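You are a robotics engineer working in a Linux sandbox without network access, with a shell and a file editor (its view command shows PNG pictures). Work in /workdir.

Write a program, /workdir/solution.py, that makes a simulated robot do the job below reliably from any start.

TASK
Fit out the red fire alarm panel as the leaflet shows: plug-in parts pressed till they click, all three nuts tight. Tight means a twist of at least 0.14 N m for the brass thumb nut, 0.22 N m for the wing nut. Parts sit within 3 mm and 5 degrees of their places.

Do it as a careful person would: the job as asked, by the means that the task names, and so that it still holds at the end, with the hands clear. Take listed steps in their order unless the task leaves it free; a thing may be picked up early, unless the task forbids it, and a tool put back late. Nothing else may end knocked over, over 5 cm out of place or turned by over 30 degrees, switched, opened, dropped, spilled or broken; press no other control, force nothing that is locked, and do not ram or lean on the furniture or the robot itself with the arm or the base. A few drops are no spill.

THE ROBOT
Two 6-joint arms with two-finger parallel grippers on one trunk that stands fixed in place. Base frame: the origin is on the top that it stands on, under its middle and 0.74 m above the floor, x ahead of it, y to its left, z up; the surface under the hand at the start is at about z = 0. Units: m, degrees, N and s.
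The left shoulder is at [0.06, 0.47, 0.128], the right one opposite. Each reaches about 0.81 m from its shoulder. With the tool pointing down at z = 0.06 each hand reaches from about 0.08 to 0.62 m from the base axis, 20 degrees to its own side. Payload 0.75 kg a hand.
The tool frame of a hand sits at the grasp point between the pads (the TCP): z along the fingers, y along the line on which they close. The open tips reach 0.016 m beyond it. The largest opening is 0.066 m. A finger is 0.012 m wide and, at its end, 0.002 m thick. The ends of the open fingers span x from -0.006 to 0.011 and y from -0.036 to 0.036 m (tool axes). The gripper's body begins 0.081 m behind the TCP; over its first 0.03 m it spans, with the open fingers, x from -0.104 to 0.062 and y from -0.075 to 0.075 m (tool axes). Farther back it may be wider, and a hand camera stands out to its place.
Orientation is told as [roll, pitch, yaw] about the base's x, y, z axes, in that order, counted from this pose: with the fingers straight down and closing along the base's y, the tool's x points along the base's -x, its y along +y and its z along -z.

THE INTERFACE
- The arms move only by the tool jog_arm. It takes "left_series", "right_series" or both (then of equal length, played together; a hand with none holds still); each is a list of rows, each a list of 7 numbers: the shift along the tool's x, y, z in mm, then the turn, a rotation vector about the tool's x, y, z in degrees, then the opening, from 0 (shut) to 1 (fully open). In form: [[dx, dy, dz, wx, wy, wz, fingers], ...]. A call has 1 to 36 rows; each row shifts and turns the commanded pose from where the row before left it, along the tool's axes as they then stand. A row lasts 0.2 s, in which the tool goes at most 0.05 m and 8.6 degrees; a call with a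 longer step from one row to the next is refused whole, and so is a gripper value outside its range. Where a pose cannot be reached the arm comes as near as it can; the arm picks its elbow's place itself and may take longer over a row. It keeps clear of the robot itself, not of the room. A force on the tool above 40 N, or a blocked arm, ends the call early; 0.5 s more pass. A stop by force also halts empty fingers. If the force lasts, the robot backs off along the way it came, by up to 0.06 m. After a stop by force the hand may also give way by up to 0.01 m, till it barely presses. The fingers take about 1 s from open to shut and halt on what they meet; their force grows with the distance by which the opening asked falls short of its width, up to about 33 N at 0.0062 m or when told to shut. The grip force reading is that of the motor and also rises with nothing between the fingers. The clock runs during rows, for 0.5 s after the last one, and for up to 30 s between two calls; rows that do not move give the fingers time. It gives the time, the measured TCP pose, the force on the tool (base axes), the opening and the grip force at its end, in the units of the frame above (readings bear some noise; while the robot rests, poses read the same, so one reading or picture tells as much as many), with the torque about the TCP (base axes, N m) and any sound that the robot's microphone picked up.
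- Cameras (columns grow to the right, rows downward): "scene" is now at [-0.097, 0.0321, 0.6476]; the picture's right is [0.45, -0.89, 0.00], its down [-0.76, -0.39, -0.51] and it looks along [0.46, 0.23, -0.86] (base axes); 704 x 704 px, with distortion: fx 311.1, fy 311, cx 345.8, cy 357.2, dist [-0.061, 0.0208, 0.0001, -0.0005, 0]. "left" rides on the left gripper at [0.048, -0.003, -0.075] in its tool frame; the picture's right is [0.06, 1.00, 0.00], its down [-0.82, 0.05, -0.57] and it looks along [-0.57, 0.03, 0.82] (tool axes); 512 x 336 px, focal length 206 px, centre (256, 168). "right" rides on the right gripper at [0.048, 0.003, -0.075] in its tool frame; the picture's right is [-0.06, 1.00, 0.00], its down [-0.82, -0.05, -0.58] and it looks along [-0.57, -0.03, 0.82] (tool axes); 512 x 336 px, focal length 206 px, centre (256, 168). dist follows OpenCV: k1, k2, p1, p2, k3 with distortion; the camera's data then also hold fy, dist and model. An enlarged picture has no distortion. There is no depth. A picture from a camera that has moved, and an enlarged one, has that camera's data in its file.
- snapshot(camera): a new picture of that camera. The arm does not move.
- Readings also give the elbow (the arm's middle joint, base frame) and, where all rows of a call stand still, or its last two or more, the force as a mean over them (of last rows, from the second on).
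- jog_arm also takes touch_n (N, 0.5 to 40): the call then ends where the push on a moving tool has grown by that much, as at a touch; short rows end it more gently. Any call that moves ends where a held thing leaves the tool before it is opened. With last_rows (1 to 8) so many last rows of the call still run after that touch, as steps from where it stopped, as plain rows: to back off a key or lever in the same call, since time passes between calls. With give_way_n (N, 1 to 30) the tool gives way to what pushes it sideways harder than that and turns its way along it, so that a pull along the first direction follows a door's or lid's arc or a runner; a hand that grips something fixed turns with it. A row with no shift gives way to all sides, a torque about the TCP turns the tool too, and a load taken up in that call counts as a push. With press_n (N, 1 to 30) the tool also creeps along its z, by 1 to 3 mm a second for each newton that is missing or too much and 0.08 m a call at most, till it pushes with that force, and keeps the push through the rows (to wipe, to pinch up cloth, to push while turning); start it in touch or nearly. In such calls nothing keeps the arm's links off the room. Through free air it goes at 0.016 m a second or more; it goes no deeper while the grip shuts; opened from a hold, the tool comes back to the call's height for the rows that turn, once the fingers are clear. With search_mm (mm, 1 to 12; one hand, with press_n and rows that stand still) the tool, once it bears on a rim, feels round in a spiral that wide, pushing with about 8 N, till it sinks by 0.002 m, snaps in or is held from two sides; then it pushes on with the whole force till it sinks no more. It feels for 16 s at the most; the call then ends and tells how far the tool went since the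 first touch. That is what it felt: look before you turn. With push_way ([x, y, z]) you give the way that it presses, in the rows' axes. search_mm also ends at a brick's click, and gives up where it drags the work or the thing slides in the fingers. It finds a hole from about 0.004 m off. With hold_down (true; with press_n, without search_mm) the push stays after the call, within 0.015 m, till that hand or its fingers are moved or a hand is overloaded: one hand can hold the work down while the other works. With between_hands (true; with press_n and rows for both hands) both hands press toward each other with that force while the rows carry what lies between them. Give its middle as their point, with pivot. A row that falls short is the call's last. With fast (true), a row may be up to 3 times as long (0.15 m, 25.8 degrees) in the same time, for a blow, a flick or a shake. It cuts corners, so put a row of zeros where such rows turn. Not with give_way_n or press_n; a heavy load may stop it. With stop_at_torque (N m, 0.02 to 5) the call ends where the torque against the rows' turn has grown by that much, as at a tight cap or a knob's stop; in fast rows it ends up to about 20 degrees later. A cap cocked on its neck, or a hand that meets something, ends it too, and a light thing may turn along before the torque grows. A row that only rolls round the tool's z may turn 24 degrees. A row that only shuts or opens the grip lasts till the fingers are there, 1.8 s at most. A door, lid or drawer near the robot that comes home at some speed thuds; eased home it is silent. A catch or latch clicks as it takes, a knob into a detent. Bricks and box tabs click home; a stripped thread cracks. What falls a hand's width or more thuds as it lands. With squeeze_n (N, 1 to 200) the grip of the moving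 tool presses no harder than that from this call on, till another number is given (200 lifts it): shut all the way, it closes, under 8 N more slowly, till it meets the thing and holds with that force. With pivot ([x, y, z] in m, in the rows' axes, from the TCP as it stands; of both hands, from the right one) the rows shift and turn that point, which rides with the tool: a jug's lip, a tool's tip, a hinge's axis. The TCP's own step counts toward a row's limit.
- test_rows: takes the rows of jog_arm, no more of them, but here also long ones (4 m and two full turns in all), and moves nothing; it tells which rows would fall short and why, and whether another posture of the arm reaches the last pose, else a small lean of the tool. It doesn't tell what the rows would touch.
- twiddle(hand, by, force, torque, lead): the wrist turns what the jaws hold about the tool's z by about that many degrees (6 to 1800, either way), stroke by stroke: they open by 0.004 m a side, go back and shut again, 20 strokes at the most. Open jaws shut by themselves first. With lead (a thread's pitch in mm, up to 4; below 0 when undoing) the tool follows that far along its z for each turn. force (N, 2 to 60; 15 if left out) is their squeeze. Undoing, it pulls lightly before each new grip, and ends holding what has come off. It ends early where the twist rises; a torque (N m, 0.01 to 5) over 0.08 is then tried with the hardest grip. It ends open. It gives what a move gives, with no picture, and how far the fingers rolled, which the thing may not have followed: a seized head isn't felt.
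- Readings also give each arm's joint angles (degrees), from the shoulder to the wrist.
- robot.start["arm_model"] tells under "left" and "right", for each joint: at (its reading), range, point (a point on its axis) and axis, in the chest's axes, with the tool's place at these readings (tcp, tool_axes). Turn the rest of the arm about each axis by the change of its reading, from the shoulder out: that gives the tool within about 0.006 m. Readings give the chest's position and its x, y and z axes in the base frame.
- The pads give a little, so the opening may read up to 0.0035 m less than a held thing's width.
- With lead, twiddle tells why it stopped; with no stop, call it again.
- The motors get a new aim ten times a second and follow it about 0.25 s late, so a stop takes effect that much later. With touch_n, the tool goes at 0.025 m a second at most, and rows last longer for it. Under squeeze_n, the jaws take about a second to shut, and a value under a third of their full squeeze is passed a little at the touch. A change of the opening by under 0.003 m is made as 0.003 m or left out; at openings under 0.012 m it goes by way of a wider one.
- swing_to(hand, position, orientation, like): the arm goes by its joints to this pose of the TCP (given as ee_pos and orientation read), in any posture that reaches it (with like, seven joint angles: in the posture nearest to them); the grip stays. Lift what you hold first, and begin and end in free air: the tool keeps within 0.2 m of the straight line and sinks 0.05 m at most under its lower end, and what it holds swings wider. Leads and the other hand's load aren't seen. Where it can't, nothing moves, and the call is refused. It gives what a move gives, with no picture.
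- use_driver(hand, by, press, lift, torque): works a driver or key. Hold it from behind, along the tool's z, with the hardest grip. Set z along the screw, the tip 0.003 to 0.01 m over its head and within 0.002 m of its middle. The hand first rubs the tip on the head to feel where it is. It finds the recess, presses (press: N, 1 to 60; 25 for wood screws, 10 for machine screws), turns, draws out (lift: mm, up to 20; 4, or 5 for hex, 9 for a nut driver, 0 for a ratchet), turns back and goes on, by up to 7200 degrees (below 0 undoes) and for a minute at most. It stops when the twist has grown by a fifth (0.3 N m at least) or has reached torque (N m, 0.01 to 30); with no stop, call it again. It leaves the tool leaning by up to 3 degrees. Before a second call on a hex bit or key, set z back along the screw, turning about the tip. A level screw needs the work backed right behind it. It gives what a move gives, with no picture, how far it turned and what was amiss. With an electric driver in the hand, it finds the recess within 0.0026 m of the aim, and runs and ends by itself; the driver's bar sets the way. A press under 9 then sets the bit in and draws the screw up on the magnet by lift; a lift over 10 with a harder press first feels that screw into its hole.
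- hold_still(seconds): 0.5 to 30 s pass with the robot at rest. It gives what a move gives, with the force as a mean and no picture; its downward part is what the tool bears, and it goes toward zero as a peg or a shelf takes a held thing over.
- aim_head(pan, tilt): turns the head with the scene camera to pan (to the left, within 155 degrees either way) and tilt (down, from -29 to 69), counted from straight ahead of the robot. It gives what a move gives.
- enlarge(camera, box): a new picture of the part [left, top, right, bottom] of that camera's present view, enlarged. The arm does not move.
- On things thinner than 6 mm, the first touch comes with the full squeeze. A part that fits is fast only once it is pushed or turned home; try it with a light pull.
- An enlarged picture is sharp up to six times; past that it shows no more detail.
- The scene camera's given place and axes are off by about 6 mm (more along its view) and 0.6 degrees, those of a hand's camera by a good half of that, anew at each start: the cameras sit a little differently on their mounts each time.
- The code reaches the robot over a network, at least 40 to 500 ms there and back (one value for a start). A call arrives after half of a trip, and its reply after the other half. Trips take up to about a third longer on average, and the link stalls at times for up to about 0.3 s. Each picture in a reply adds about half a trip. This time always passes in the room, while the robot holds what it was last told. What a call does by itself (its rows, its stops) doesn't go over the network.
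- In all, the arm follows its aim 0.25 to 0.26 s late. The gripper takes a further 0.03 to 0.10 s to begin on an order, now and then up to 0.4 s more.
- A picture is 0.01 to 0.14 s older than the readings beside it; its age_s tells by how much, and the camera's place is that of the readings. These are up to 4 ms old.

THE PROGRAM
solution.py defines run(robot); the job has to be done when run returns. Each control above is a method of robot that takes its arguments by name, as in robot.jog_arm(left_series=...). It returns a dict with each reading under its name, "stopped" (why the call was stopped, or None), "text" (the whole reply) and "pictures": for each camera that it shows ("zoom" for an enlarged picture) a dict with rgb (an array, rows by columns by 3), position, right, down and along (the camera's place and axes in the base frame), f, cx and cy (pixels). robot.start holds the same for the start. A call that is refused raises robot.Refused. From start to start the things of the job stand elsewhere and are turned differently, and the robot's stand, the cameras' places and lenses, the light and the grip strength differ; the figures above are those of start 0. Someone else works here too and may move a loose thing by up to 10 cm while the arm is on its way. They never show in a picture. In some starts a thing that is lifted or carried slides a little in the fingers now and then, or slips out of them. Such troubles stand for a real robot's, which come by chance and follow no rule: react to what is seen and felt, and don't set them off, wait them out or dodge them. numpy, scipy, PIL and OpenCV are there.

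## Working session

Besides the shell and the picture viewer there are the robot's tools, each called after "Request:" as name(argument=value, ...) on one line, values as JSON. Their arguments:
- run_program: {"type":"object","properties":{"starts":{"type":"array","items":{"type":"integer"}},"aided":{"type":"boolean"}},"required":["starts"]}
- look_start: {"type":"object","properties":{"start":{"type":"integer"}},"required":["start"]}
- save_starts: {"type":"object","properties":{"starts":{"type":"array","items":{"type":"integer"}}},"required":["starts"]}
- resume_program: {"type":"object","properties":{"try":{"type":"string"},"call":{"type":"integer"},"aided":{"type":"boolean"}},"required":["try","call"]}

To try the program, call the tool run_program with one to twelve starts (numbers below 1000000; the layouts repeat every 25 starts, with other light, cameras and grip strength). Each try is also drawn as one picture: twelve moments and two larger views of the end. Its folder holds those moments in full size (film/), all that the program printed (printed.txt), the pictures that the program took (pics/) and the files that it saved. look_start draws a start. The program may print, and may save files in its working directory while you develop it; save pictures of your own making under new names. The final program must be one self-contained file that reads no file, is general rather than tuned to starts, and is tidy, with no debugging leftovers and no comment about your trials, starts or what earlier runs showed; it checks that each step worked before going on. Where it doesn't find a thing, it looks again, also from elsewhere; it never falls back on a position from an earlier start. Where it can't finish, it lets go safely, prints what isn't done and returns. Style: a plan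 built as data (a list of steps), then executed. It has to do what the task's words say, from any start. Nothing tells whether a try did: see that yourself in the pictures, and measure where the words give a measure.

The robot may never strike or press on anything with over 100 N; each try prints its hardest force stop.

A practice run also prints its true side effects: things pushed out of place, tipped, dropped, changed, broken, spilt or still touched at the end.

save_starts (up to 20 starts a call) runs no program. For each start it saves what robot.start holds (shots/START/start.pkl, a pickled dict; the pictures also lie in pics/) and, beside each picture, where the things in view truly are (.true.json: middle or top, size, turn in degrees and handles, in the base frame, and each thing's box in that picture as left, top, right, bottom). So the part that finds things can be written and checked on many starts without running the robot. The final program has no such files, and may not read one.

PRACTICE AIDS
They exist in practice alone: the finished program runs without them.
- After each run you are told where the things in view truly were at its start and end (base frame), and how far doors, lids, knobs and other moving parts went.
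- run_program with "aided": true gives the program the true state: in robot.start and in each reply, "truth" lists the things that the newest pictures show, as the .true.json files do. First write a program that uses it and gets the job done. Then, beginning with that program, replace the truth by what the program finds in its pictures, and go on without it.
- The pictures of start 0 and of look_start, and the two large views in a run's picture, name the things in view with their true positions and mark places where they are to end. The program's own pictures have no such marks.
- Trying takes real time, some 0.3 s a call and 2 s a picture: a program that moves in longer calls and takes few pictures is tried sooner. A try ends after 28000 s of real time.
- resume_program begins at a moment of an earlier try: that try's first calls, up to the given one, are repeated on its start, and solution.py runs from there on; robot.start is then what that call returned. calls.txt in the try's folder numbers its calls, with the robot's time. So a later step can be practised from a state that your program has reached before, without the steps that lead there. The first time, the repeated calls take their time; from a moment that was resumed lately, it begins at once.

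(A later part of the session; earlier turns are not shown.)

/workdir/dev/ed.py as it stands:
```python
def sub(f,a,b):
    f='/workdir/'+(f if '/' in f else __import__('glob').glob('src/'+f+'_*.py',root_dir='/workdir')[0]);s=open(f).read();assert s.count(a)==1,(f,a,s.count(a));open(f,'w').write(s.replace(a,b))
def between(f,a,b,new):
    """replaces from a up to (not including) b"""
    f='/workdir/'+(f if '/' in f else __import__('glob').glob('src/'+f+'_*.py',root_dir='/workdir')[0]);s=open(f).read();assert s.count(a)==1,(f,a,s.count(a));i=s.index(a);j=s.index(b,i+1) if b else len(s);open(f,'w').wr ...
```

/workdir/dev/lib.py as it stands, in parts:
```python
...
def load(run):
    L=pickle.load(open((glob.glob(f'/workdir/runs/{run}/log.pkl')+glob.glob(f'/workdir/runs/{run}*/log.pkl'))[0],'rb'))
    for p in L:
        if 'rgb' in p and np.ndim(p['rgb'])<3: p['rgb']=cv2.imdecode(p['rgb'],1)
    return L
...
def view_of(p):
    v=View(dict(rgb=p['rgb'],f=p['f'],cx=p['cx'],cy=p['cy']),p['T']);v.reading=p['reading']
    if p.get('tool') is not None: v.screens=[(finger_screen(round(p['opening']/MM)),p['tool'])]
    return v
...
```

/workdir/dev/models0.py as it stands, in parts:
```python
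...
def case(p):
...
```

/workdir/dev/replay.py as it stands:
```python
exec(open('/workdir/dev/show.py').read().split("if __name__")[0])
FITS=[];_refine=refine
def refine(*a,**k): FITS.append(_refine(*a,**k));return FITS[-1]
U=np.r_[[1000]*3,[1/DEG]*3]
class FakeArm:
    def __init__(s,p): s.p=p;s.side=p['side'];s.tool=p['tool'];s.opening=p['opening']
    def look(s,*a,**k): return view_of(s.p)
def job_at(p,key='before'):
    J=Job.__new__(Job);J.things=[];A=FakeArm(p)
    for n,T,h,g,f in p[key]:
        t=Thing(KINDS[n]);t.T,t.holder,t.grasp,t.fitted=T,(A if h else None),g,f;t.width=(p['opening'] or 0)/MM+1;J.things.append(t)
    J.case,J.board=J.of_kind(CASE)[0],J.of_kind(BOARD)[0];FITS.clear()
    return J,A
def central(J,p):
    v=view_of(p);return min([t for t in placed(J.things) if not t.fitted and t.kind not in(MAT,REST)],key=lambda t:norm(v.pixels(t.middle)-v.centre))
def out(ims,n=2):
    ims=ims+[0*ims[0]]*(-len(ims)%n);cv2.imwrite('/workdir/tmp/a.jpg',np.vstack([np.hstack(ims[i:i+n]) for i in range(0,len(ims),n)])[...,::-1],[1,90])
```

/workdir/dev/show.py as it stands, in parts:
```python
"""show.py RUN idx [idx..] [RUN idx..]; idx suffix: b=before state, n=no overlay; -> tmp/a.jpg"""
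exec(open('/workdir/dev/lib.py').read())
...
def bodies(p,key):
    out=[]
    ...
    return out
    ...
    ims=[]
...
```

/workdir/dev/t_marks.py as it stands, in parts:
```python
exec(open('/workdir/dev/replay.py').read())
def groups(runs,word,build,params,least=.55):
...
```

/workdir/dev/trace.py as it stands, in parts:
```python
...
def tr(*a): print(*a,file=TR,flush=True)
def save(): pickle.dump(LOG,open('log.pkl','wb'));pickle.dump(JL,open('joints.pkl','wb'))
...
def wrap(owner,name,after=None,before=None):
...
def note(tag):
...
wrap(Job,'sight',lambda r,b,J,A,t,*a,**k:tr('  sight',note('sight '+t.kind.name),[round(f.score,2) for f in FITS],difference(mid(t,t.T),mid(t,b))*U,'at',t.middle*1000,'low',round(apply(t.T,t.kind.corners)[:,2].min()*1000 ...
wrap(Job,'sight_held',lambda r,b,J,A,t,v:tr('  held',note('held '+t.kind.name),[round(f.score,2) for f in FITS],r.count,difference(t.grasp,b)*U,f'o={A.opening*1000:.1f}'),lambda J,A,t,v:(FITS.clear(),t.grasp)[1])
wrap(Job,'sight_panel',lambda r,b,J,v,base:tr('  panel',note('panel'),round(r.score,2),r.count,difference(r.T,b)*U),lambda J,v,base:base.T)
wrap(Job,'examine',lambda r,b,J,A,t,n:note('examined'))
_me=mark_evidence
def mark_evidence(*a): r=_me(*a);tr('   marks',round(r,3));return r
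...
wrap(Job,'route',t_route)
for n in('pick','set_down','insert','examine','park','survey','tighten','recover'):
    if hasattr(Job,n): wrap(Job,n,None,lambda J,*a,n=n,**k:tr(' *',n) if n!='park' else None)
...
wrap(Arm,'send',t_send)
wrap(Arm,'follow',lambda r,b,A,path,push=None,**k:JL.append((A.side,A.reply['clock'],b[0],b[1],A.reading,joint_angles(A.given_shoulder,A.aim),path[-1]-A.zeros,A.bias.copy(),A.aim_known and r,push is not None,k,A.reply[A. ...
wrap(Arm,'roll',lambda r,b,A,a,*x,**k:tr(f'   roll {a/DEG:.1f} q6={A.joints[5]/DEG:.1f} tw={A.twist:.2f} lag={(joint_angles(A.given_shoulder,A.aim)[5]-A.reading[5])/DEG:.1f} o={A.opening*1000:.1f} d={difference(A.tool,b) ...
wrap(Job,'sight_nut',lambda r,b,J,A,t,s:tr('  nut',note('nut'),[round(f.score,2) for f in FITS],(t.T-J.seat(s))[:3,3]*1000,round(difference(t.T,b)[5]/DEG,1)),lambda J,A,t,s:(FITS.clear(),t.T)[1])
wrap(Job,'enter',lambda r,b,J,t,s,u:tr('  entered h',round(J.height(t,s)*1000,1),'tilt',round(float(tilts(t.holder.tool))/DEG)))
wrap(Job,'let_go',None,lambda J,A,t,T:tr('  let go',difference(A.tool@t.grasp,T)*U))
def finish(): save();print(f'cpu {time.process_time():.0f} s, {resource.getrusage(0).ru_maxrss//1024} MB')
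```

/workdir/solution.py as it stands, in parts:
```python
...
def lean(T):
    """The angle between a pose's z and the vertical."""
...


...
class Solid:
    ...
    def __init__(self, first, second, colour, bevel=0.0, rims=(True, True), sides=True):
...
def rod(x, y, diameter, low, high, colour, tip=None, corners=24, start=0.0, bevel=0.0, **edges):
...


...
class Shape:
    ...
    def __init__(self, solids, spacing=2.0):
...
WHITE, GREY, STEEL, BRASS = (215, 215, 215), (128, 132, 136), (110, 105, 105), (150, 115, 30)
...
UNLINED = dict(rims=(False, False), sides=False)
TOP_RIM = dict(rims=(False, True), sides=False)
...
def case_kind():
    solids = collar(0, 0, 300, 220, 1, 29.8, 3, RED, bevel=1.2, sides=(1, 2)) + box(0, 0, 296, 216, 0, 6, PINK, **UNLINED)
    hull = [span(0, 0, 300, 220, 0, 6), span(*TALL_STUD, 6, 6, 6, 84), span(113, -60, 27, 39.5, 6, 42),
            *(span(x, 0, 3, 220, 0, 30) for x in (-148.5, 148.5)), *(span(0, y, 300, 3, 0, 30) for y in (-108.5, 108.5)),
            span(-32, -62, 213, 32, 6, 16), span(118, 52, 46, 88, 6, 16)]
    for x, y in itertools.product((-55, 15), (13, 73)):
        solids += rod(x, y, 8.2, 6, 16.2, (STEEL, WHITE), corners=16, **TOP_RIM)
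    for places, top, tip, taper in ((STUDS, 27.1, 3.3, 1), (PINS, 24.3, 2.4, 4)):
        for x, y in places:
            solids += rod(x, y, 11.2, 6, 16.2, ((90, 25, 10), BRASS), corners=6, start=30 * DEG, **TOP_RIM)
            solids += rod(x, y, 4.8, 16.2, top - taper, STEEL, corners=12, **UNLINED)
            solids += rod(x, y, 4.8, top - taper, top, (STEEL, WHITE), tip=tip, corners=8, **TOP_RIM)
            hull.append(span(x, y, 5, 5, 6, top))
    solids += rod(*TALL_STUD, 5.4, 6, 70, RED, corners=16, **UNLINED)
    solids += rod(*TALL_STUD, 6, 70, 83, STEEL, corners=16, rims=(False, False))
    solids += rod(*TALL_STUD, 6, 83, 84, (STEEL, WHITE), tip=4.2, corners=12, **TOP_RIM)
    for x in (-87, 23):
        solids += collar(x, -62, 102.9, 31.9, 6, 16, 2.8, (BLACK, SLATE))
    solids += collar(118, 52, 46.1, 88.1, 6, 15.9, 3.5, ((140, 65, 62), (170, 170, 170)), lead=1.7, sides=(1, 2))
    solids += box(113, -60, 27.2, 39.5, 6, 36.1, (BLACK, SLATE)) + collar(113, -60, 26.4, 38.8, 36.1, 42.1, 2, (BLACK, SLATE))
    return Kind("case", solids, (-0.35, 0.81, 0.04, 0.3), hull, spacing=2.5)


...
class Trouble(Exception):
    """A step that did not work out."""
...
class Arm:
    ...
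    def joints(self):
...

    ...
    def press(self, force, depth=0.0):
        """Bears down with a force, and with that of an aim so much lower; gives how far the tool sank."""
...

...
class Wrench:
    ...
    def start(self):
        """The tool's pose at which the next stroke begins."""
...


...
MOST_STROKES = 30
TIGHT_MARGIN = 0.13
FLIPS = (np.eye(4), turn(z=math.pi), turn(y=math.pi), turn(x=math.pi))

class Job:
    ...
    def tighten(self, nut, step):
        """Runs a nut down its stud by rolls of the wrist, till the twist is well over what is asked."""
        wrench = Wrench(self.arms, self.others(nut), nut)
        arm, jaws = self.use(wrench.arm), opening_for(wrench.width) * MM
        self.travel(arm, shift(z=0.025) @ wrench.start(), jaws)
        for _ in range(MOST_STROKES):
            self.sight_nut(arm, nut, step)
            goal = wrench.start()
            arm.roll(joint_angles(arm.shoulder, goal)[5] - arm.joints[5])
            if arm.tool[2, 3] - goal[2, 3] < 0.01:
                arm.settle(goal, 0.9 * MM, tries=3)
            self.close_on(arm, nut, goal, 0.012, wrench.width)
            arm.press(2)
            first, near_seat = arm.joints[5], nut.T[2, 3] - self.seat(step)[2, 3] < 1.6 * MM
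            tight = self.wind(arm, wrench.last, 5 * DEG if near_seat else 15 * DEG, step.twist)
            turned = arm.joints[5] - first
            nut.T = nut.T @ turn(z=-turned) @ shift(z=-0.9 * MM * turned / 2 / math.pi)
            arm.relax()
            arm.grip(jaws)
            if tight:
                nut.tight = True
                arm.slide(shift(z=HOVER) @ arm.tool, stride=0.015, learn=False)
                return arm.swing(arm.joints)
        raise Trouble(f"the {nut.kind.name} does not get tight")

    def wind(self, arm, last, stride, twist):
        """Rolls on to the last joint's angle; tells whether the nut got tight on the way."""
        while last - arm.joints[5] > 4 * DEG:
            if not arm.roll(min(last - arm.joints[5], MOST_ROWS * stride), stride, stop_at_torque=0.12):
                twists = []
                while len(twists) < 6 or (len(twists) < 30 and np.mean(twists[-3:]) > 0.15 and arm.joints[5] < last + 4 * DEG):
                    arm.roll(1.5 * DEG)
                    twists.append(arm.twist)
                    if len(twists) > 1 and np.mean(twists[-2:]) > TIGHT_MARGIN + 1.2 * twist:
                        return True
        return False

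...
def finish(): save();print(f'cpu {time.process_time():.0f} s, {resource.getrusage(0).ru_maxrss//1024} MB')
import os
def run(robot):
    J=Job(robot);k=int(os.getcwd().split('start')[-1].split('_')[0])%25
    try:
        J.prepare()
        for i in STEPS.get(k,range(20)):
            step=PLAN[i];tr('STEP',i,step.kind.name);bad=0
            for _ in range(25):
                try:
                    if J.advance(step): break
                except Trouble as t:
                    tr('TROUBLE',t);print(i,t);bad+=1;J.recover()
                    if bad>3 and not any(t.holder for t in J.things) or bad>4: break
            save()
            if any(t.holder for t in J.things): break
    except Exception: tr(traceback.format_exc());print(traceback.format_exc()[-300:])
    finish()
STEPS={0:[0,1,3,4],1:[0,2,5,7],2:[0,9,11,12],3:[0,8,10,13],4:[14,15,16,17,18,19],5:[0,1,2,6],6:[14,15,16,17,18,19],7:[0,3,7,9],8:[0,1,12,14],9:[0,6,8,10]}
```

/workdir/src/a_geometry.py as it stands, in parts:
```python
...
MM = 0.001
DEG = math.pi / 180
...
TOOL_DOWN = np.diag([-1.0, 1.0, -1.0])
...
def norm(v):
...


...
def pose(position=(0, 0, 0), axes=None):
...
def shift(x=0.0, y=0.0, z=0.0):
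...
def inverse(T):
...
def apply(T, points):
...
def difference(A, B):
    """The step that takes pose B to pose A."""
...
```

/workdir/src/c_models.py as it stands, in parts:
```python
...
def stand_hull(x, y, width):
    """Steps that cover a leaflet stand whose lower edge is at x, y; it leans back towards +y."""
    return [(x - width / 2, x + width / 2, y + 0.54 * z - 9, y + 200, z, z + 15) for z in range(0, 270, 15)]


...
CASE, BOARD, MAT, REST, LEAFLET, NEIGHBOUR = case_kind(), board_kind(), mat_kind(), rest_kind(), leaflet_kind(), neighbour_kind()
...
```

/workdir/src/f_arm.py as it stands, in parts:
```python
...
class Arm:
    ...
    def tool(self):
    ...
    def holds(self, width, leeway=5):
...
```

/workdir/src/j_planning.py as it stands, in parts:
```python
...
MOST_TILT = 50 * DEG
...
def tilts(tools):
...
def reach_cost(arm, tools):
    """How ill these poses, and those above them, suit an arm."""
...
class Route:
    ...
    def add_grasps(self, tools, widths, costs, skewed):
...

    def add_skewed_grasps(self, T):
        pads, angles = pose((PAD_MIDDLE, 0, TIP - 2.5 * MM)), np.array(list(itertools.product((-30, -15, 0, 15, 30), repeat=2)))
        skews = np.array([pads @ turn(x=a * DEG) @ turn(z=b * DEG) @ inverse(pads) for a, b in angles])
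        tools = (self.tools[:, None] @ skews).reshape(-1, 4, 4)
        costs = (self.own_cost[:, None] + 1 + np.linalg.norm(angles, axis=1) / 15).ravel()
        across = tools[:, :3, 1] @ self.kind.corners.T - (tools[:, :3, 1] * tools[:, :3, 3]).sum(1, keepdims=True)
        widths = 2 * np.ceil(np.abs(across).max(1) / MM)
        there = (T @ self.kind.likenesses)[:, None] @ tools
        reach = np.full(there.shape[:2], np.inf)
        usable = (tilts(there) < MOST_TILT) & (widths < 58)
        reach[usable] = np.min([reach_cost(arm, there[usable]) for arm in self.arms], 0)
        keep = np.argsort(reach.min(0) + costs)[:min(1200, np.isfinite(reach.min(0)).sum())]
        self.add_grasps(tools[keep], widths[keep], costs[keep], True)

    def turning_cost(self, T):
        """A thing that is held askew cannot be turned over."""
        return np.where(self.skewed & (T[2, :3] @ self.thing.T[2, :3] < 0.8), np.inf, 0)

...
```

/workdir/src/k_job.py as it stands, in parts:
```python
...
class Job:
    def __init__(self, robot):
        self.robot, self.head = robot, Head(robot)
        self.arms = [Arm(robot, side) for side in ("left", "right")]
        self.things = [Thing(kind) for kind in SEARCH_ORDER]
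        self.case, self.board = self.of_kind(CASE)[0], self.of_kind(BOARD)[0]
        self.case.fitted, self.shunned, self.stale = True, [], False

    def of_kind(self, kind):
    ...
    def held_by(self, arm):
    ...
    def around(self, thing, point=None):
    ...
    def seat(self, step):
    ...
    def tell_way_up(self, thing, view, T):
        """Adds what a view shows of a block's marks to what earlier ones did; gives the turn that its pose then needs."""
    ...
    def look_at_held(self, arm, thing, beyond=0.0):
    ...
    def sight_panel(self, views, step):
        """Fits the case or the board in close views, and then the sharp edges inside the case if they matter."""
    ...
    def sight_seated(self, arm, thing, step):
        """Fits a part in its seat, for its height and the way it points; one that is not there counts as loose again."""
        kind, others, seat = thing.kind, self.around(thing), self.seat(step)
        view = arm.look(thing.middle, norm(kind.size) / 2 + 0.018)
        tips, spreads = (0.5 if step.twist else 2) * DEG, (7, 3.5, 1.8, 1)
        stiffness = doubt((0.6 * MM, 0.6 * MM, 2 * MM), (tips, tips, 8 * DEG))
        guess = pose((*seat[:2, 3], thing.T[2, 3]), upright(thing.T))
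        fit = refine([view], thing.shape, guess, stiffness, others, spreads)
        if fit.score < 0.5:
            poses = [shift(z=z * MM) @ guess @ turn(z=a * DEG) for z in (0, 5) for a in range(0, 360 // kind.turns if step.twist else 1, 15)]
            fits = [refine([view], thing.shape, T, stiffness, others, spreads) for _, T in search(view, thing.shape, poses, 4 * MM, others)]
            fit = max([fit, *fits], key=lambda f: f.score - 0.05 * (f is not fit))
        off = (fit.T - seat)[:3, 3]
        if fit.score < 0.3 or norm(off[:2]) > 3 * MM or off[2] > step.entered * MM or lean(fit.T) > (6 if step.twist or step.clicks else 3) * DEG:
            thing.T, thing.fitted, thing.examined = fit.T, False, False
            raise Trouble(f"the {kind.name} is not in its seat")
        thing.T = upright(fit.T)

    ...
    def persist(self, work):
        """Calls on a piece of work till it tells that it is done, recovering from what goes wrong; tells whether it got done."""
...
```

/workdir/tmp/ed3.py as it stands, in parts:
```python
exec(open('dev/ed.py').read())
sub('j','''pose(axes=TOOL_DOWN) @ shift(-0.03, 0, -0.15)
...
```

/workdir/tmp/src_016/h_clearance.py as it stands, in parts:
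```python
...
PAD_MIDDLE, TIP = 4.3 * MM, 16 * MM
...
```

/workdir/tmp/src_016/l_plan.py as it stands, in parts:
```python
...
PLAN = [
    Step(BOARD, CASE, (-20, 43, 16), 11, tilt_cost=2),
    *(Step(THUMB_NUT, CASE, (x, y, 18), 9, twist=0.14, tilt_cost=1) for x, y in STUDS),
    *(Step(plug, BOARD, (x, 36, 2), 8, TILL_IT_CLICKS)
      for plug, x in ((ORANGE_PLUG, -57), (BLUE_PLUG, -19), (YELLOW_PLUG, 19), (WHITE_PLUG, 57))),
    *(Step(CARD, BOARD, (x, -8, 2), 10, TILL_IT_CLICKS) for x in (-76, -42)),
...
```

```bash
cd /workdir && cat > tmp/ed4.py <<'E'
exec(open('dev/ed.py').read())
between('j','    def add_skewed_grasps','    def turning_cost','''    def add_skewed_grasps(self, T):
        """Adds grasps from every side that a hand can reach, with the fingertips clear of the ground."""
        angles = list(itertools.product(range(0, 360, 10), range(-48, 49, 8), (-24, -12, 0, 12, 24)))
        axes, corners = Rotation.from_euler("ZYX", angles, degrees=True).as_matrix() @ TOOL_DOWN, apply(T, self.kind.corners)
        for axis, _, spots in self.kind.grips:
            skews = np.arccos(np.minimum(np.abs(axes[:, :, 1] @ T[:3, axis]), 1)) * (self.kind.turns < 3 or axis == 2)
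            for spot in apply(T, np.multiply(spots, MM)):
                tools = np.array([pose(spot, R) for R in axes]) @ shift(-PAD_MIDDLE, 0, 2.5 * MM - TIP)
                widths = 2 * np.ceil(np.abs(axes[:, :, 1] @ (corners - spot).T).max(1) / MM)
                slope, heel = np.abs(axes[:, 2, 1]) * (widths / 2 + 5.5) * MM, np.abs(axes[:, 2, 0]) * 5.5 * MM
                tips = np.maximum(spot[2] - 2 * MM, corners[:, 2].min() + slope + heel + 1.5 * MM)
                tools[:, 2, 3] += tips - (spot[2] - 2 * MM)
                keep = (skews < 40 * DEG) & (widths < 58) & (tilts(tools) < MOST_TILT) & (tips + slope - heel < corners[:, 2].max() - 3 * MM)
                keep[keep] = np.isfinite(np.min([reach_cost(arm, tools[keep]) for arm in self.arms], 0))
                self.add_grasps(inverse(T) @ tools[keep], widths[keep], 2 + (skews[keep] / (15 * DEG)) ** 2, True)

''')
sub('c','''    return [(x - width / 2, x + width / 2, y + 0.54 * z - 9, y + 200, z, z + 15) for z in range(0, 270, 15)]''',
'''    return [(x - width / 2, x + width / 2, y + 0.54 * low - 2 - 0.03 * low, y + 200, low, high)
            for low, high in itertools.pairwise((*range(0, 120, 8), *range(120, 271, 15)))]''')
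sub('c','y + 0.54 * low - 2 - 0.03 * low','y + 0.51 * low - 2')
E
python3 tmp/ed4.py; (python3 dev/t_plan.py 0 6 > tmp/o1 2>&1 &  python3 dev/t_plan.py 8 9 > tmp/o2 2>&1; wait; cat tmp/o1 tmp/o2)
```

```text
0: [135][329]wing nut: wing nut R askew=True w=30.0 tilt=48 c=13 1s; [329] 25s
6: [329][329]blue plug: blue plug R askew=False w=24 tilt=17 c=13 2s; yellow plug: yellow plug R askew=False w=21 tilt=31 c=15 2s; fuse: fuse R askew=False w=24 tilt=1 c=12 3s; display: display R askew=True w=54.0 tilt=12 c=10 1s; [329] 27s
8: [165][329]display: display R askew=True w=54.0 tilt=20 c=10 1s; [329] 27s
9: [329][329]relay: relay L askew=False w=24 tilt=30 c=14 2s; relay: relay R askew=True w=28.0 tilt=49 c=21 5s; fuse: fuse R askew=False w=24 tilt=46 c=14 2s; [329] 23s
```

```bash
cd /workdir && cat > tmp/ed5.py <<'E'
exec(open('dev/ed.py').read())
sub('dev/replay.py',"t.width=(p['opening'] or 0)/MM+1;J.things.append(t)","t.width=(p['opening'] or 0)/MM+1;t.gripped=g;t.votes=np.zeros(4) if h or f else None;J.things.append(t)")
sub('dev/replay.py',"J.case,J.board=J.of_kind(CASE)[0],J.of_kind(BOARD)[0];FITS.clear()","J.case,J.board=J.of_kind(CASE)[0],J.of_kind(BOARD)[0];FITS.clear();J.stale=False")
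sub('dev/replay.py',"    def look(s,*a,**k): return view_of(s.p)","    def look(s,*a,**k): return view_of(s.p)\n    def holds(s,*a): return True")
sub('k','''        self.case, self.board = self.of_kind(CASE)[0], self.of_kind(BOARD)[0]
        self.case.fitted, self.shunned, self.stale = True, [], False''','''        self.case, self.shunned, self.stale = self.of_kind(CASE)[0], [], False
        self.case.fitted = True''')
E
python3 tmp/ed5.py; cat > tmp/t6.py <<'E'
exec(open('/workdir/dev/replay.py').read())
np.set_printoptions(precision=1,suppress=True,linewidth=200)
for r in sys.argv[1:]:
    L=load('016_start'+r);last=None;n=0
    for i,p in enumerate(L):
        if p.get('tag')!='panel': last=None;continue
        J,A=job_at(p);t=J.held_by(A);first=last is None;last=t
        if not first or t.kind is BOARD and r not in '01': continue
        step=min([s for s in PLAN if s.kind is t.kind],key=lambda s:norm((J.seat(s)-p['tool']@t.grasp)[:2,3]))
        g=t.grasp;v=J.look_at_held(A,t,.03);a=[round(f.score,2) for f in FITS];FITS.clear()
        t.votes=None;J.tell_way_up(t,v,A.tool@t.grasp)
        v.screens.append((t.shape,A.tool@t.grasp));s0=J.seat(step);J.sight_panel([v],step)
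        print(r,i,t.kind.name[:8],a[:3],difference(t.grasp,g)*U,'' if t.votes is None else (t.votes*100).round(),'|',[(round(f.score,2),f.count) for f in FITS],[(f.T@inverse(b))[:3,:3]@s0[:3,3]*1000+(f.T@inverse(b))[:3,3]*1000-s0[:3,3]*1000 for f,b in [(FITS[0],job_at(p)[0].of_kind(step.base)[0].T)]][0] if 0 else '',(J.seat(step)-s0)[:3,3]*1000)
        n+=1
        if n>4: break
E
(python3 tmp/t6.py 0 1 2 3 > tmp/o1 2>&1 &  python3 tmp/t6.py 4 5 8 > tmp/o2 2>&1; wait; cat tmp/o1 tmp/o2)
```

```text
0 45 circuit  [0.69] [ 0.  -0.  -0.1  0.2  0.   0. ]  | [(0.65, 332), (0.65, 239)]  [ 0.4 -0.5  1.4]
0 53 thumb nu [0.67] [-0.1 -0.  -0.1  0.1  0.7 -0. ]  | [(0.74, 200), (0.0, 0)]  [ 0.4  0.6 -0.1]
0 80 orange p [0.61] [-0.   0.1  0.5  0.1  1.5 -0.2] [10. 10.  0.  0.] | [(0.74, 405)]  [-1.2  3.3  0.4]
1 45 circuit  [0.67] [-0.1 -0.  -0.1  0.1  0.1  0. ]  | [(0.74, 385), (0.67, 290)]  [ 0.4 -0.   1. ]
1 53 thumb nu [0.85] [ 0.2  0.  -0.6  0.   0.6 -0. ]  | [(0.65, 379), (0.55, 152)]  [-0.4 -0.8 -1.3]
1 78 yellow p [0.67] [ 4.5  0.8  0.5 -0.2  6.   0.1] [ 20.  10. -10.   0.] | [(0.67, 701)]  [-3.  -2.4  0.7]
1 90 yellow p [0.81] [ 3.8 -0.7 -5.  -1.7  3.7 -0.6] [20. 10. -2.  0.] | [(0.7, 717)]  [-0.  -0.1  0.2]
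2 61 relay [0.52, 0.43, 0.35] [-0.2  0.1  0.5  0.1  0.2 -0.3] [10. 10.  0.  0.] | [(0.59, 595)]  [-0.5 -0.1  1.3]
3 57 card [0.72] [ 0.1 -0.3  0.7  0.3  0.3 -0.1]  | [(0.7, 956)]  [1.  0.1 0.5]
4 45 display [0.84] [ 0. -0. -0.  0.  0.  0.]  | [(0.78, 228), (0.76, 207)]  [ 0.8 -0.2  0.6]
4 91 battery [0.23, 0.19, 0.21] [0. 0. 0. 0. 0. 0.]  | [(0.34, 358), (0.25, 347), (0.6, 319), (0.51, 233)]  [ 4.2 17.   0.1]
4 99 battery [0.16, 0.11, 0.1] [0. 0. 0. 0. 0. 0.]  | [(0.44, 200), (0.7, 64)]  [0.3 0.3 0.1]
4 108 battery [0.69] [-0.1 -0.   0.1 -0.  -0.1  0.1]  | [(0.66, 260), (0.6, 136)]  [0.1 0.7 0.2]
4 117 strap [0.76] [ 0.2  0.1 -0.3 -0.9  0.   0.1]  | [(0.6, 263), (0.77, 121)]  [-0.1  0.3  0.2]
5 57 thumb nu [0.74] [ 0.3 -0.1 -0.7  0.3  0.9  0. ]  | [(0.69, 276), (0.0, 0)]  [-0.4 -1.3 -1. ]
5 96 white pl [0.44, 0.33, 0.34] [ 0.  -0.1  2.1  0.1  1.1 -0.3] [5. 5. 0. 0.] | [(0.68, 487)]  [-1.8  4.2 -0. ]
5 105 white pl [0.42, 0.31, 0.32] [-0.1  0.1 -0.  -0.3  0.9  0. ] [2. 2. 0. 0.] | [(0.7, 465)]  [-0.2 -0.   0.1]
5 113 white pl [0.46, 0.36, 0.35] [ 0.   0.  -0.1  0.1  1.  -0. ] [0. 0. 0. 0.] | [(0.73, 456)]  [-1.6 -2.4 -0. ]
8 53 thumb nu [0.76] [ 0.5  0.1 -1.  -0.1  1.1  0. ]  | [(0.73, 215), (0.69, 8)]  [ 0.8 -1.8 -0.2]
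8 72 fuse [0.81] [ 0.6  0.1 -1.5 -0.3 -1.7 -0.5] [10. 10.  0.  0.] | [(0.3, 586), (0.71, 581), (0.71, 582)]  [-3.1  2.3 -0. ]
```

```bash
cd /workdir && for k in 0 1 5 8; do grep -E "panel #|^STEP" runs/016_start$k/trace.txt | awk '/^STEP/{print; n=0; next} n++<1' | cut -c1-100 | tr '\n' ' '; echo; done; awk '/^STEP 1/{f=1} /^STEP 2/{f=0} f' runs/016_start5/trace.txt | grep -E "roll|nut #" | tail -22 | cut -c1-120;  python3 dev/show.py 016_start5 96n 96 
```

```text
STEP 0 circuit board   panel #45 0.64 332 [ 0.5 -0.6  1.2  0.  -0.1  0.2] STEP 1 thumb nut   panel #53 0.49 118 [-1.4 -1.3  0.1  0.  -0.  -0.2] STEP 3 orange plug   panel #80 0.75 341 [-0.7  3.   0.3  0.1 -0.   0.5] 
STEP 0 circuit board   panel #45 0.74 376 [ 0.4 -0.1  1.  -0.   0.2 -0.1] STEP 2 thumb nut   panel #53 0.54 151 [-0.3 -0.8 -1.   0.1 -0.   0. ] STEP 5 yellow plug   panel #78 0.69 681 [-2.7 -1.8  0.6  0.  -0.2 -0.9] 
STEP 0 circuit board   panel #45 0.74 473 [ 0.1 -0.1  0.9  0.1  0.2 -0. ] STEP 1 thumb nut   panel #57 0.54 59 [-0.3 -0.7 -0.1 -0.   0.   0.1] STEP 2 thumb nut STEP 6 white plug   panel #96 0.7 477 [-2.8  3.6 -0.1  0.1 -0.2  1. ] 
STEP 0 circuit board   panel #45 0.68 387 [ 0.   0.2  0.5 -0.1 -0.  -0.2] STEP 1 thumb nut   panel #53 0.66 67 [ 0.3 -1.4 -0.1 -0.   0.  -0.2] STEP 12 fuse   panel #72 0.31 559 [-2.6  0.2  0.1 -0.1  0.1  1.1] 
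   roll 315.0 q6=164.0 tw=0.03 lag=0.6 o=17.3 d=[-0.1 -0.1 -0.6] 
  nut #63 [0.75] [0.  0.3 1.9] -0.1
   roll -315.1 q6=-150.4 tw=-0.01 lag=-0.6 o=27.5 d=[-0.  -0.1  0.4] 
   roll 315.7 q6=164.0 tw=0.02 lag=0.6 o=17.3 d=[-0.3  0.1 -0.3] 
  nut #64 [0.7] [-0.3  0.5  1.1] 2.7
   roll -317.9 q6=-153.3 tw=0.03 lag=-0.5 o=27.5 d=[-0.7  0.7  0. ] 
   roll 180.0 q6=25.5 tw=0.11 lag=0.8 o=17.7 d=[-0.5 -2.  -0.6] 
   roll 139.2 q6=164.9 tw=0.06 lag=0.5 o=17.7 d=[-2.1  2.1 -0.2] 
  nut #65 [0.67] [-1.4  1.1  1.1] 1.5
   roll -316.4 q6=-150.5 tw=-0.02 lag=-0.9 o=27.5 d=[-0.5 -0.2 -0.6] 
   roll 180.0 q6=27.8 tw=0.08 lag=0.7 o=17.3 d=[-0.4  0.9 -0.5] 
   roll 136.9 q6=164.7 tw=0.05 lag=0.6 o=17.3 d=[ 0.9 -0.9 -0.2] 
  nut #66 [0.68] [-1.6  1.3  0.6] 1.0
   roll -315.9 q6=-150.4 tw=0.01 lag=-0.8 o=27.5 d=[ 0.8 -1.4  0.6] 
   roll 180.0 q6=28.4 tw=0.11 lag=0.4 o=17.3 d=[-0.9  1.6 -0.1] 
   roll 136.3 q6=163.8 tw=0.27 lag=1.2 o=17.7 d=[-0.3 -0.  -0.2] 
  nut #67 [0.14, 0.71, 0.47] [-4.   3.2 -0.6] -0.6
   roll -314.5 q6=-150.1 tw=-0.03 lag=-0.7 o=27.5 d=[ 0.6 -0.3  0.3] 
   roll 180.0 q6=-147.3 tw=-0.11 lag=0.0 o=17.7 d=[ 0.1 -0.2 -0. ] 
   roll 1.5 q6=-147.5 tw=0.18 lag=1.7 o=17.3 d=[ 0.1 -0.1  0. ] 
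   roll 1.5 q6=-146.3 tw=0.34 lag=2.0 o=17.3 d=[ 0.  -0.1  0.1] 
   roll 1.5 q6=-145.2 tw=0.35 lag=2.4 o=17.7 d=[ 0.  -0.1 -0. ] 
```

View /workdir/tmp/a.jpg

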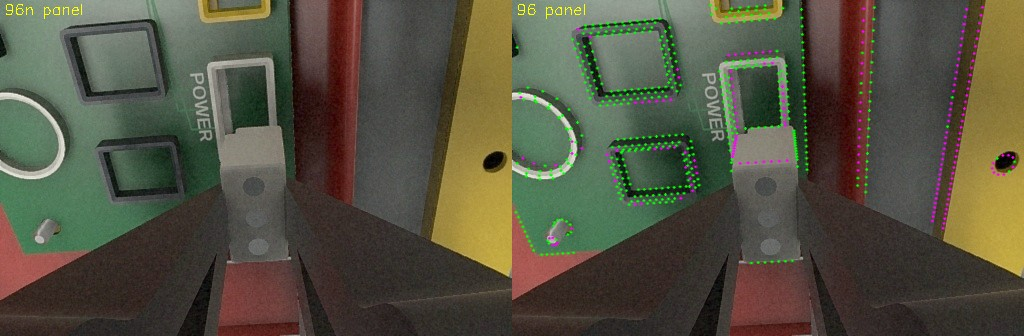

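```bash
cd /workdir && cat > tmp/ed6.py <<'E'
exec(open('dev/ed.py').read())
sub('c','rod(x, y, 4.8, 16.2, top - taper, STEEL, corners=12, **UNLINED)','rod(x, y, 4.8, 16.2, top - taper, STEEL, corners=12, rims=(False, False))')
sub('c','(STEEL, WHITE), tip=tip, corners=8, **TOP_RIM)','(STEEL, WHITE), tip=tip, corners=12, **TOP_RIM)')
sub('k','''        kind, others, seat = thing.kind, self.around(thing), self.seat(step)
        view = arm.look(thing.middle, norm(kind.size) / 2 + 0.018)
''','''        kind, view = thing.kind, arm.look(thing.middle, norm(thing.kind.size) / 2 + 0.028)
        self.sight_panel([view], step)
        others, seat = self.around(thing), self.seat(step)
''')
sub('k','''            arm.press(2)
            first, near_seat = arm.joints[5], nut.T[2, 3] - self.seat(step)[2, 3] < 1.6 * MM
''','''            first, near_seat = arm.joints[5], nut.T[2, 3] - self.seat(step)[2, 3] < 1.8 * MM
            arm.press(8 if near_seat else 3)
''')
sub('k','''                    if len(twists) > 1 and np.mean(twists[-2:]) > TIGHT_MARGIN + 1.2 * twist:
''','''                    if any(sum(twists[-count:]) / count > twist + margin for count, margin in TIGHT_MARGINS):
''')
sub('k','TIGHT_MARGIN = 0.13\n','TIGHT_MARGINS = ((2, 0.17), (7, 0.1))    # so many readings in a row are to be so much over the twist that is asked\n')
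# trace
f='dev/trace.py'
sub(f,"tr('  held',note('held '+t.kind.name),[round(f.score,2) for f in FITS],r.count,","tr('  held',note('held '+t.kind.name),[round(f.score,2) for f in FITS],")
between(f,"wrap(Job,'sight_panel'","wrap(Job,'examine'","""wrap(Job,'sight_panel',lambda r,b,J,v,s:(tr('  panel',note('panel'),[(round(f.score,2),f.count) for f in FITS],difference(J.seat(s),b)*U),FITS.clear()),lambda J,v,s:(FITS.clear(),J.seat(s))[1])
""")
between(f,"_me=mark_evidence","for n in(","""wrap(Job,'tell_way_up',lambda r,b,J,t,*a:t.kind.marked and tr('   marks',None if b is None else (b*100).round(),(t.votes*100).round(),'' if r is FLIPS[0] else 'FLIP'),lambda J,t,*a:t.votes)
def t_route(r,b,J,step): tr(f' route {r.thing.kind.name} {r.arm.side[0]} {"station" if r.station is not None else "seat"} {"askew"*int(r.askew)} cost {r.cost:.1f} w={r.width} cpu {time.process_time():.0f}')
wrap(Job,'route',t_route)
""")
sub(f,"'tighten','recover')","'tighten','recover','push_home','seek','note_fall','find_panel')")
sub(f,"[v for k,v in A.reply.items() if 'sound' in k] or ''","[(k,v) for k,v in A.reply.items() if 'hear' in k] or ''")
sub(f,"getattr(JOB[0].held_by(A),'kind',CASE).name))","getattr(JOB[0].held_by(A),'kind',CASE).name,A.force))")
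between(f,"wrap(Job,'sight_nut'","wrap(Job,'enter'","""wrap(Job,'sight_seated',lambda r,b,J,A,t,s:tr('  seated',note('seated'),[round(f.score,2) for f in FITS],(t.T-J.seat(s))[:3,3]*1000,round(difference(t.T,b)[5]/DEG,1),'lean',[round(lean(f.T)/DEG,1) for f in FITS]),lambda J,A,t,s:(FITS.clear(),t.T)[1])
wrap(Arm,'feel_round',lambda r,b,A:tr('   felt',difference(A.tool,b)*U,FELT[0],A.clicked),lambda A:A.tool)
FELT=[0];HEARD=set()
def t_listen(r,b,A,reply):
    h=[(k,v) for k,v in reply.items() if 'hear' in k]
    if h: tr('   HEARD',h,reply.get('clock'))
wrap(Arm,'listen',t_listen)
wrap(Arm,'send',lambda r,b,A,rows,**k:'search_mm' in k and FELT.__setitem__(0,(A.reply['stopped'],A.force,[(x,v) for x,v in A.reply.items() if not x.startswith(('left','right','chest','head','text','pict','stopped'))])))
wrap(Arm,'swing',lambda r,b,A,q:tr(f"   {A.reply['clock']:.0f}s swing moved {difference(A.tool,b[0])[:3]*1000} bias was {b[1]/DEG}",'' if A.aim_known else 'AIM UNKNOWN'),lambda A,q:(A.tool,A.bias))
def t_trouble(self,*a): Exception.__init__(self,*a);tr('TROUBLE',*a,f'#{len(LOG)-1}',[round(f.score,2) for f in FITS[-4:]])
Trouble.__init__=t_trouble
""")
open('dev/e14.py','w').write('''import os
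def run(robot):
    J=Job(robot);k=int(os.getcwd().split('start')[-1].split('_')[0]);t0=time.time()
    try:
        if 'tweak' in globals(): tweak(J,k)
        J.persist(J.prepare)
        for i in STEPS.get(k,range(20)):
            step=PLAN[i];tr('STEP',i,step.kind.name,f"{J.arms[0].robot.start['clock'] and ''}{max(a.reply['clock'] for a in J.arms):.0f}s");save()
            if not J.persist(functools.partial(J.advance,step)):
                print('FAILED',i);tr('FAILED',i);J.persist(J.withdraw)
                for t in J.of_kind(step.kind):
                    if t.fitted: t.secured=True
                if i==0: break
        J.persist(J.withdraw)
    except Exception: tr(traceback.format_exc());print(traceback.format_exc()[-300:])
    finish()
STEPS={}
''')
open('dev/x17.py','w').write('''
MOST_MISHAPS=5
STEPS={0:[0,1,3,19],1:[0,5,7,9],2:[0,9,11,12],3:[0,8,10,13],4:[14,15,16,17,18,19],5:[0,1,2,6],6:[14,15,16,17,18,19],7:[0,3,7,11,14],8:[0,2,12,14],9:[0,9,10,18],10:[0,3,4,5,6],11:[0,7,8,11,15]}
STEPS[0]=[16,17,18,19]
def tweak(J,k):
    if k in(1,2,11):
        lower=Arm.lower
        def off(A,goal,hold,within,*a,**kw): return lower(A,shift(1.6*MM,1.2*MM)@goal if within<.5*MM else goal,hold,within,*a,**kw)
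        Arm.lower=off
    if k in(3,7):
        home=Arm.press_home
        Arm.press_home=lambda A:None if J.held_by(A) else home(A)
''')
E
python3 tmp/ed6.py; cat src/*.py dev/trace.py dev/e14.py dev/x17.py > solution.py; python3 -c "
import os;os.chdir('/workdir/tmp');exec(open('/workdir/solution.py').read())"; python3 -m pyflakes solution.py 2>/dev/null | head; timeout 500 python3 dev/t_survey.py 0 5 2>&1 | tail -8 | cut -c1-400
```

```text
Traceback (most recent call last):
  File "/workdir/dev/t_survey.py", line 19, in <module>
    for th in m: S.find(th,S.GOOD if lenient or kd in(CASE,NEIGHBOUR,LEAFLET,BOARD,MAT,REST) else S.SURE,lenient);logs[kd]=logs.get(kd,'')+' '.join(f'{x*100:.0f}' for x in S.log)+(f' {time.time()-t:.0f}s' if time.time()-t>2 else '')+';'
                                                                                                                                                                            ^^^^^
AttributeError: 'Survey' object has no attribute 'log'
```

```bash
cd /workdir && ls && wc -l src/*.py dev/trace.py dev/e14.py dev/x17.py solution.py && cat dev/x17.py dev/e14.py
```

```text
dev
pics
runs
shots
solution.py
src
start0
tmp
   102 src/a_geometry.py
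   100 src/b_solids.py
   225 src/c_models.py
   287 src/d_vision.py
    46 src/e_kinematics.py
   282 src/f_arm.py
   141 src/g_calibration.py
    64 src/h_clearance.py
   244 src/i_survey.py
   354 src/j_planning.py
   576 src/k_job.py
    37 src/l_plan.py
    63 dev/trace.py
    17 dev/e14.py
    12 dev/x17.py
  2550 solution.py
  5100 total

MOST_MISHAPS=5
STEPS={0:[0,1,3,19],1:[0,5,7,9],2:[0,9,11,12],3:[0,8,10,13],4:[14,15,16,17,18,19],5:[0,1,2,6],6:[14,15,16,17,18,19],7:[0,3,7,11,14],8:[0,2,12,14],9:[0,9,10,18],10:[0,3,4,5,6],11:[0,7,8,11,15]}
STEPS[0]=[16,17,18,19]
def tweak(J,k):
    if k in(1,2,11):
        lower=Arm.lower
        def off(A,goal,hold,within,*a,**kw): return lower(A,shift(1.6*MM,1.2*MM)@goal if within<.5*MM else goal,hold,within,*a,**kw)
        Arm.lower=off
    if k in(3,7):
        home=Arm.press_home
        Arm.press_home=lambda A:None if J.held_by(A) else home(A)
import os
def run(robot):
    J=Job(robot);k=int(os.getcwd().split('start')[-1].split('_')[0]);t0=time.time()
    try:
        if 'tweak' in globals(): tweak(J,k)
        J.persist(J.prepare)
        for i in STEPS.get(k,range(20)):
            step=PLAN[i];tr('STEP',i,step.kind.name,f"{J.arms[0].robot.start['clock'] and ''}{max(a.reply['clock'] for a in J.arms):.0f}s");save()
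            if not J.persist(functools.partial(J.advance,step)):
                print('FAILED',i);tr('FAILED',i);J.persist(J.withdraw)
                for t in J.of_kind(step.kind):
                    if t.fitted: t.secured=True
                if i==0: break
        J.persist(J.withdraw)
    except Exception: tr(traceback.format_exc());print(traceback.format_exc()[-300:])
    finish()
STEPS={}
```

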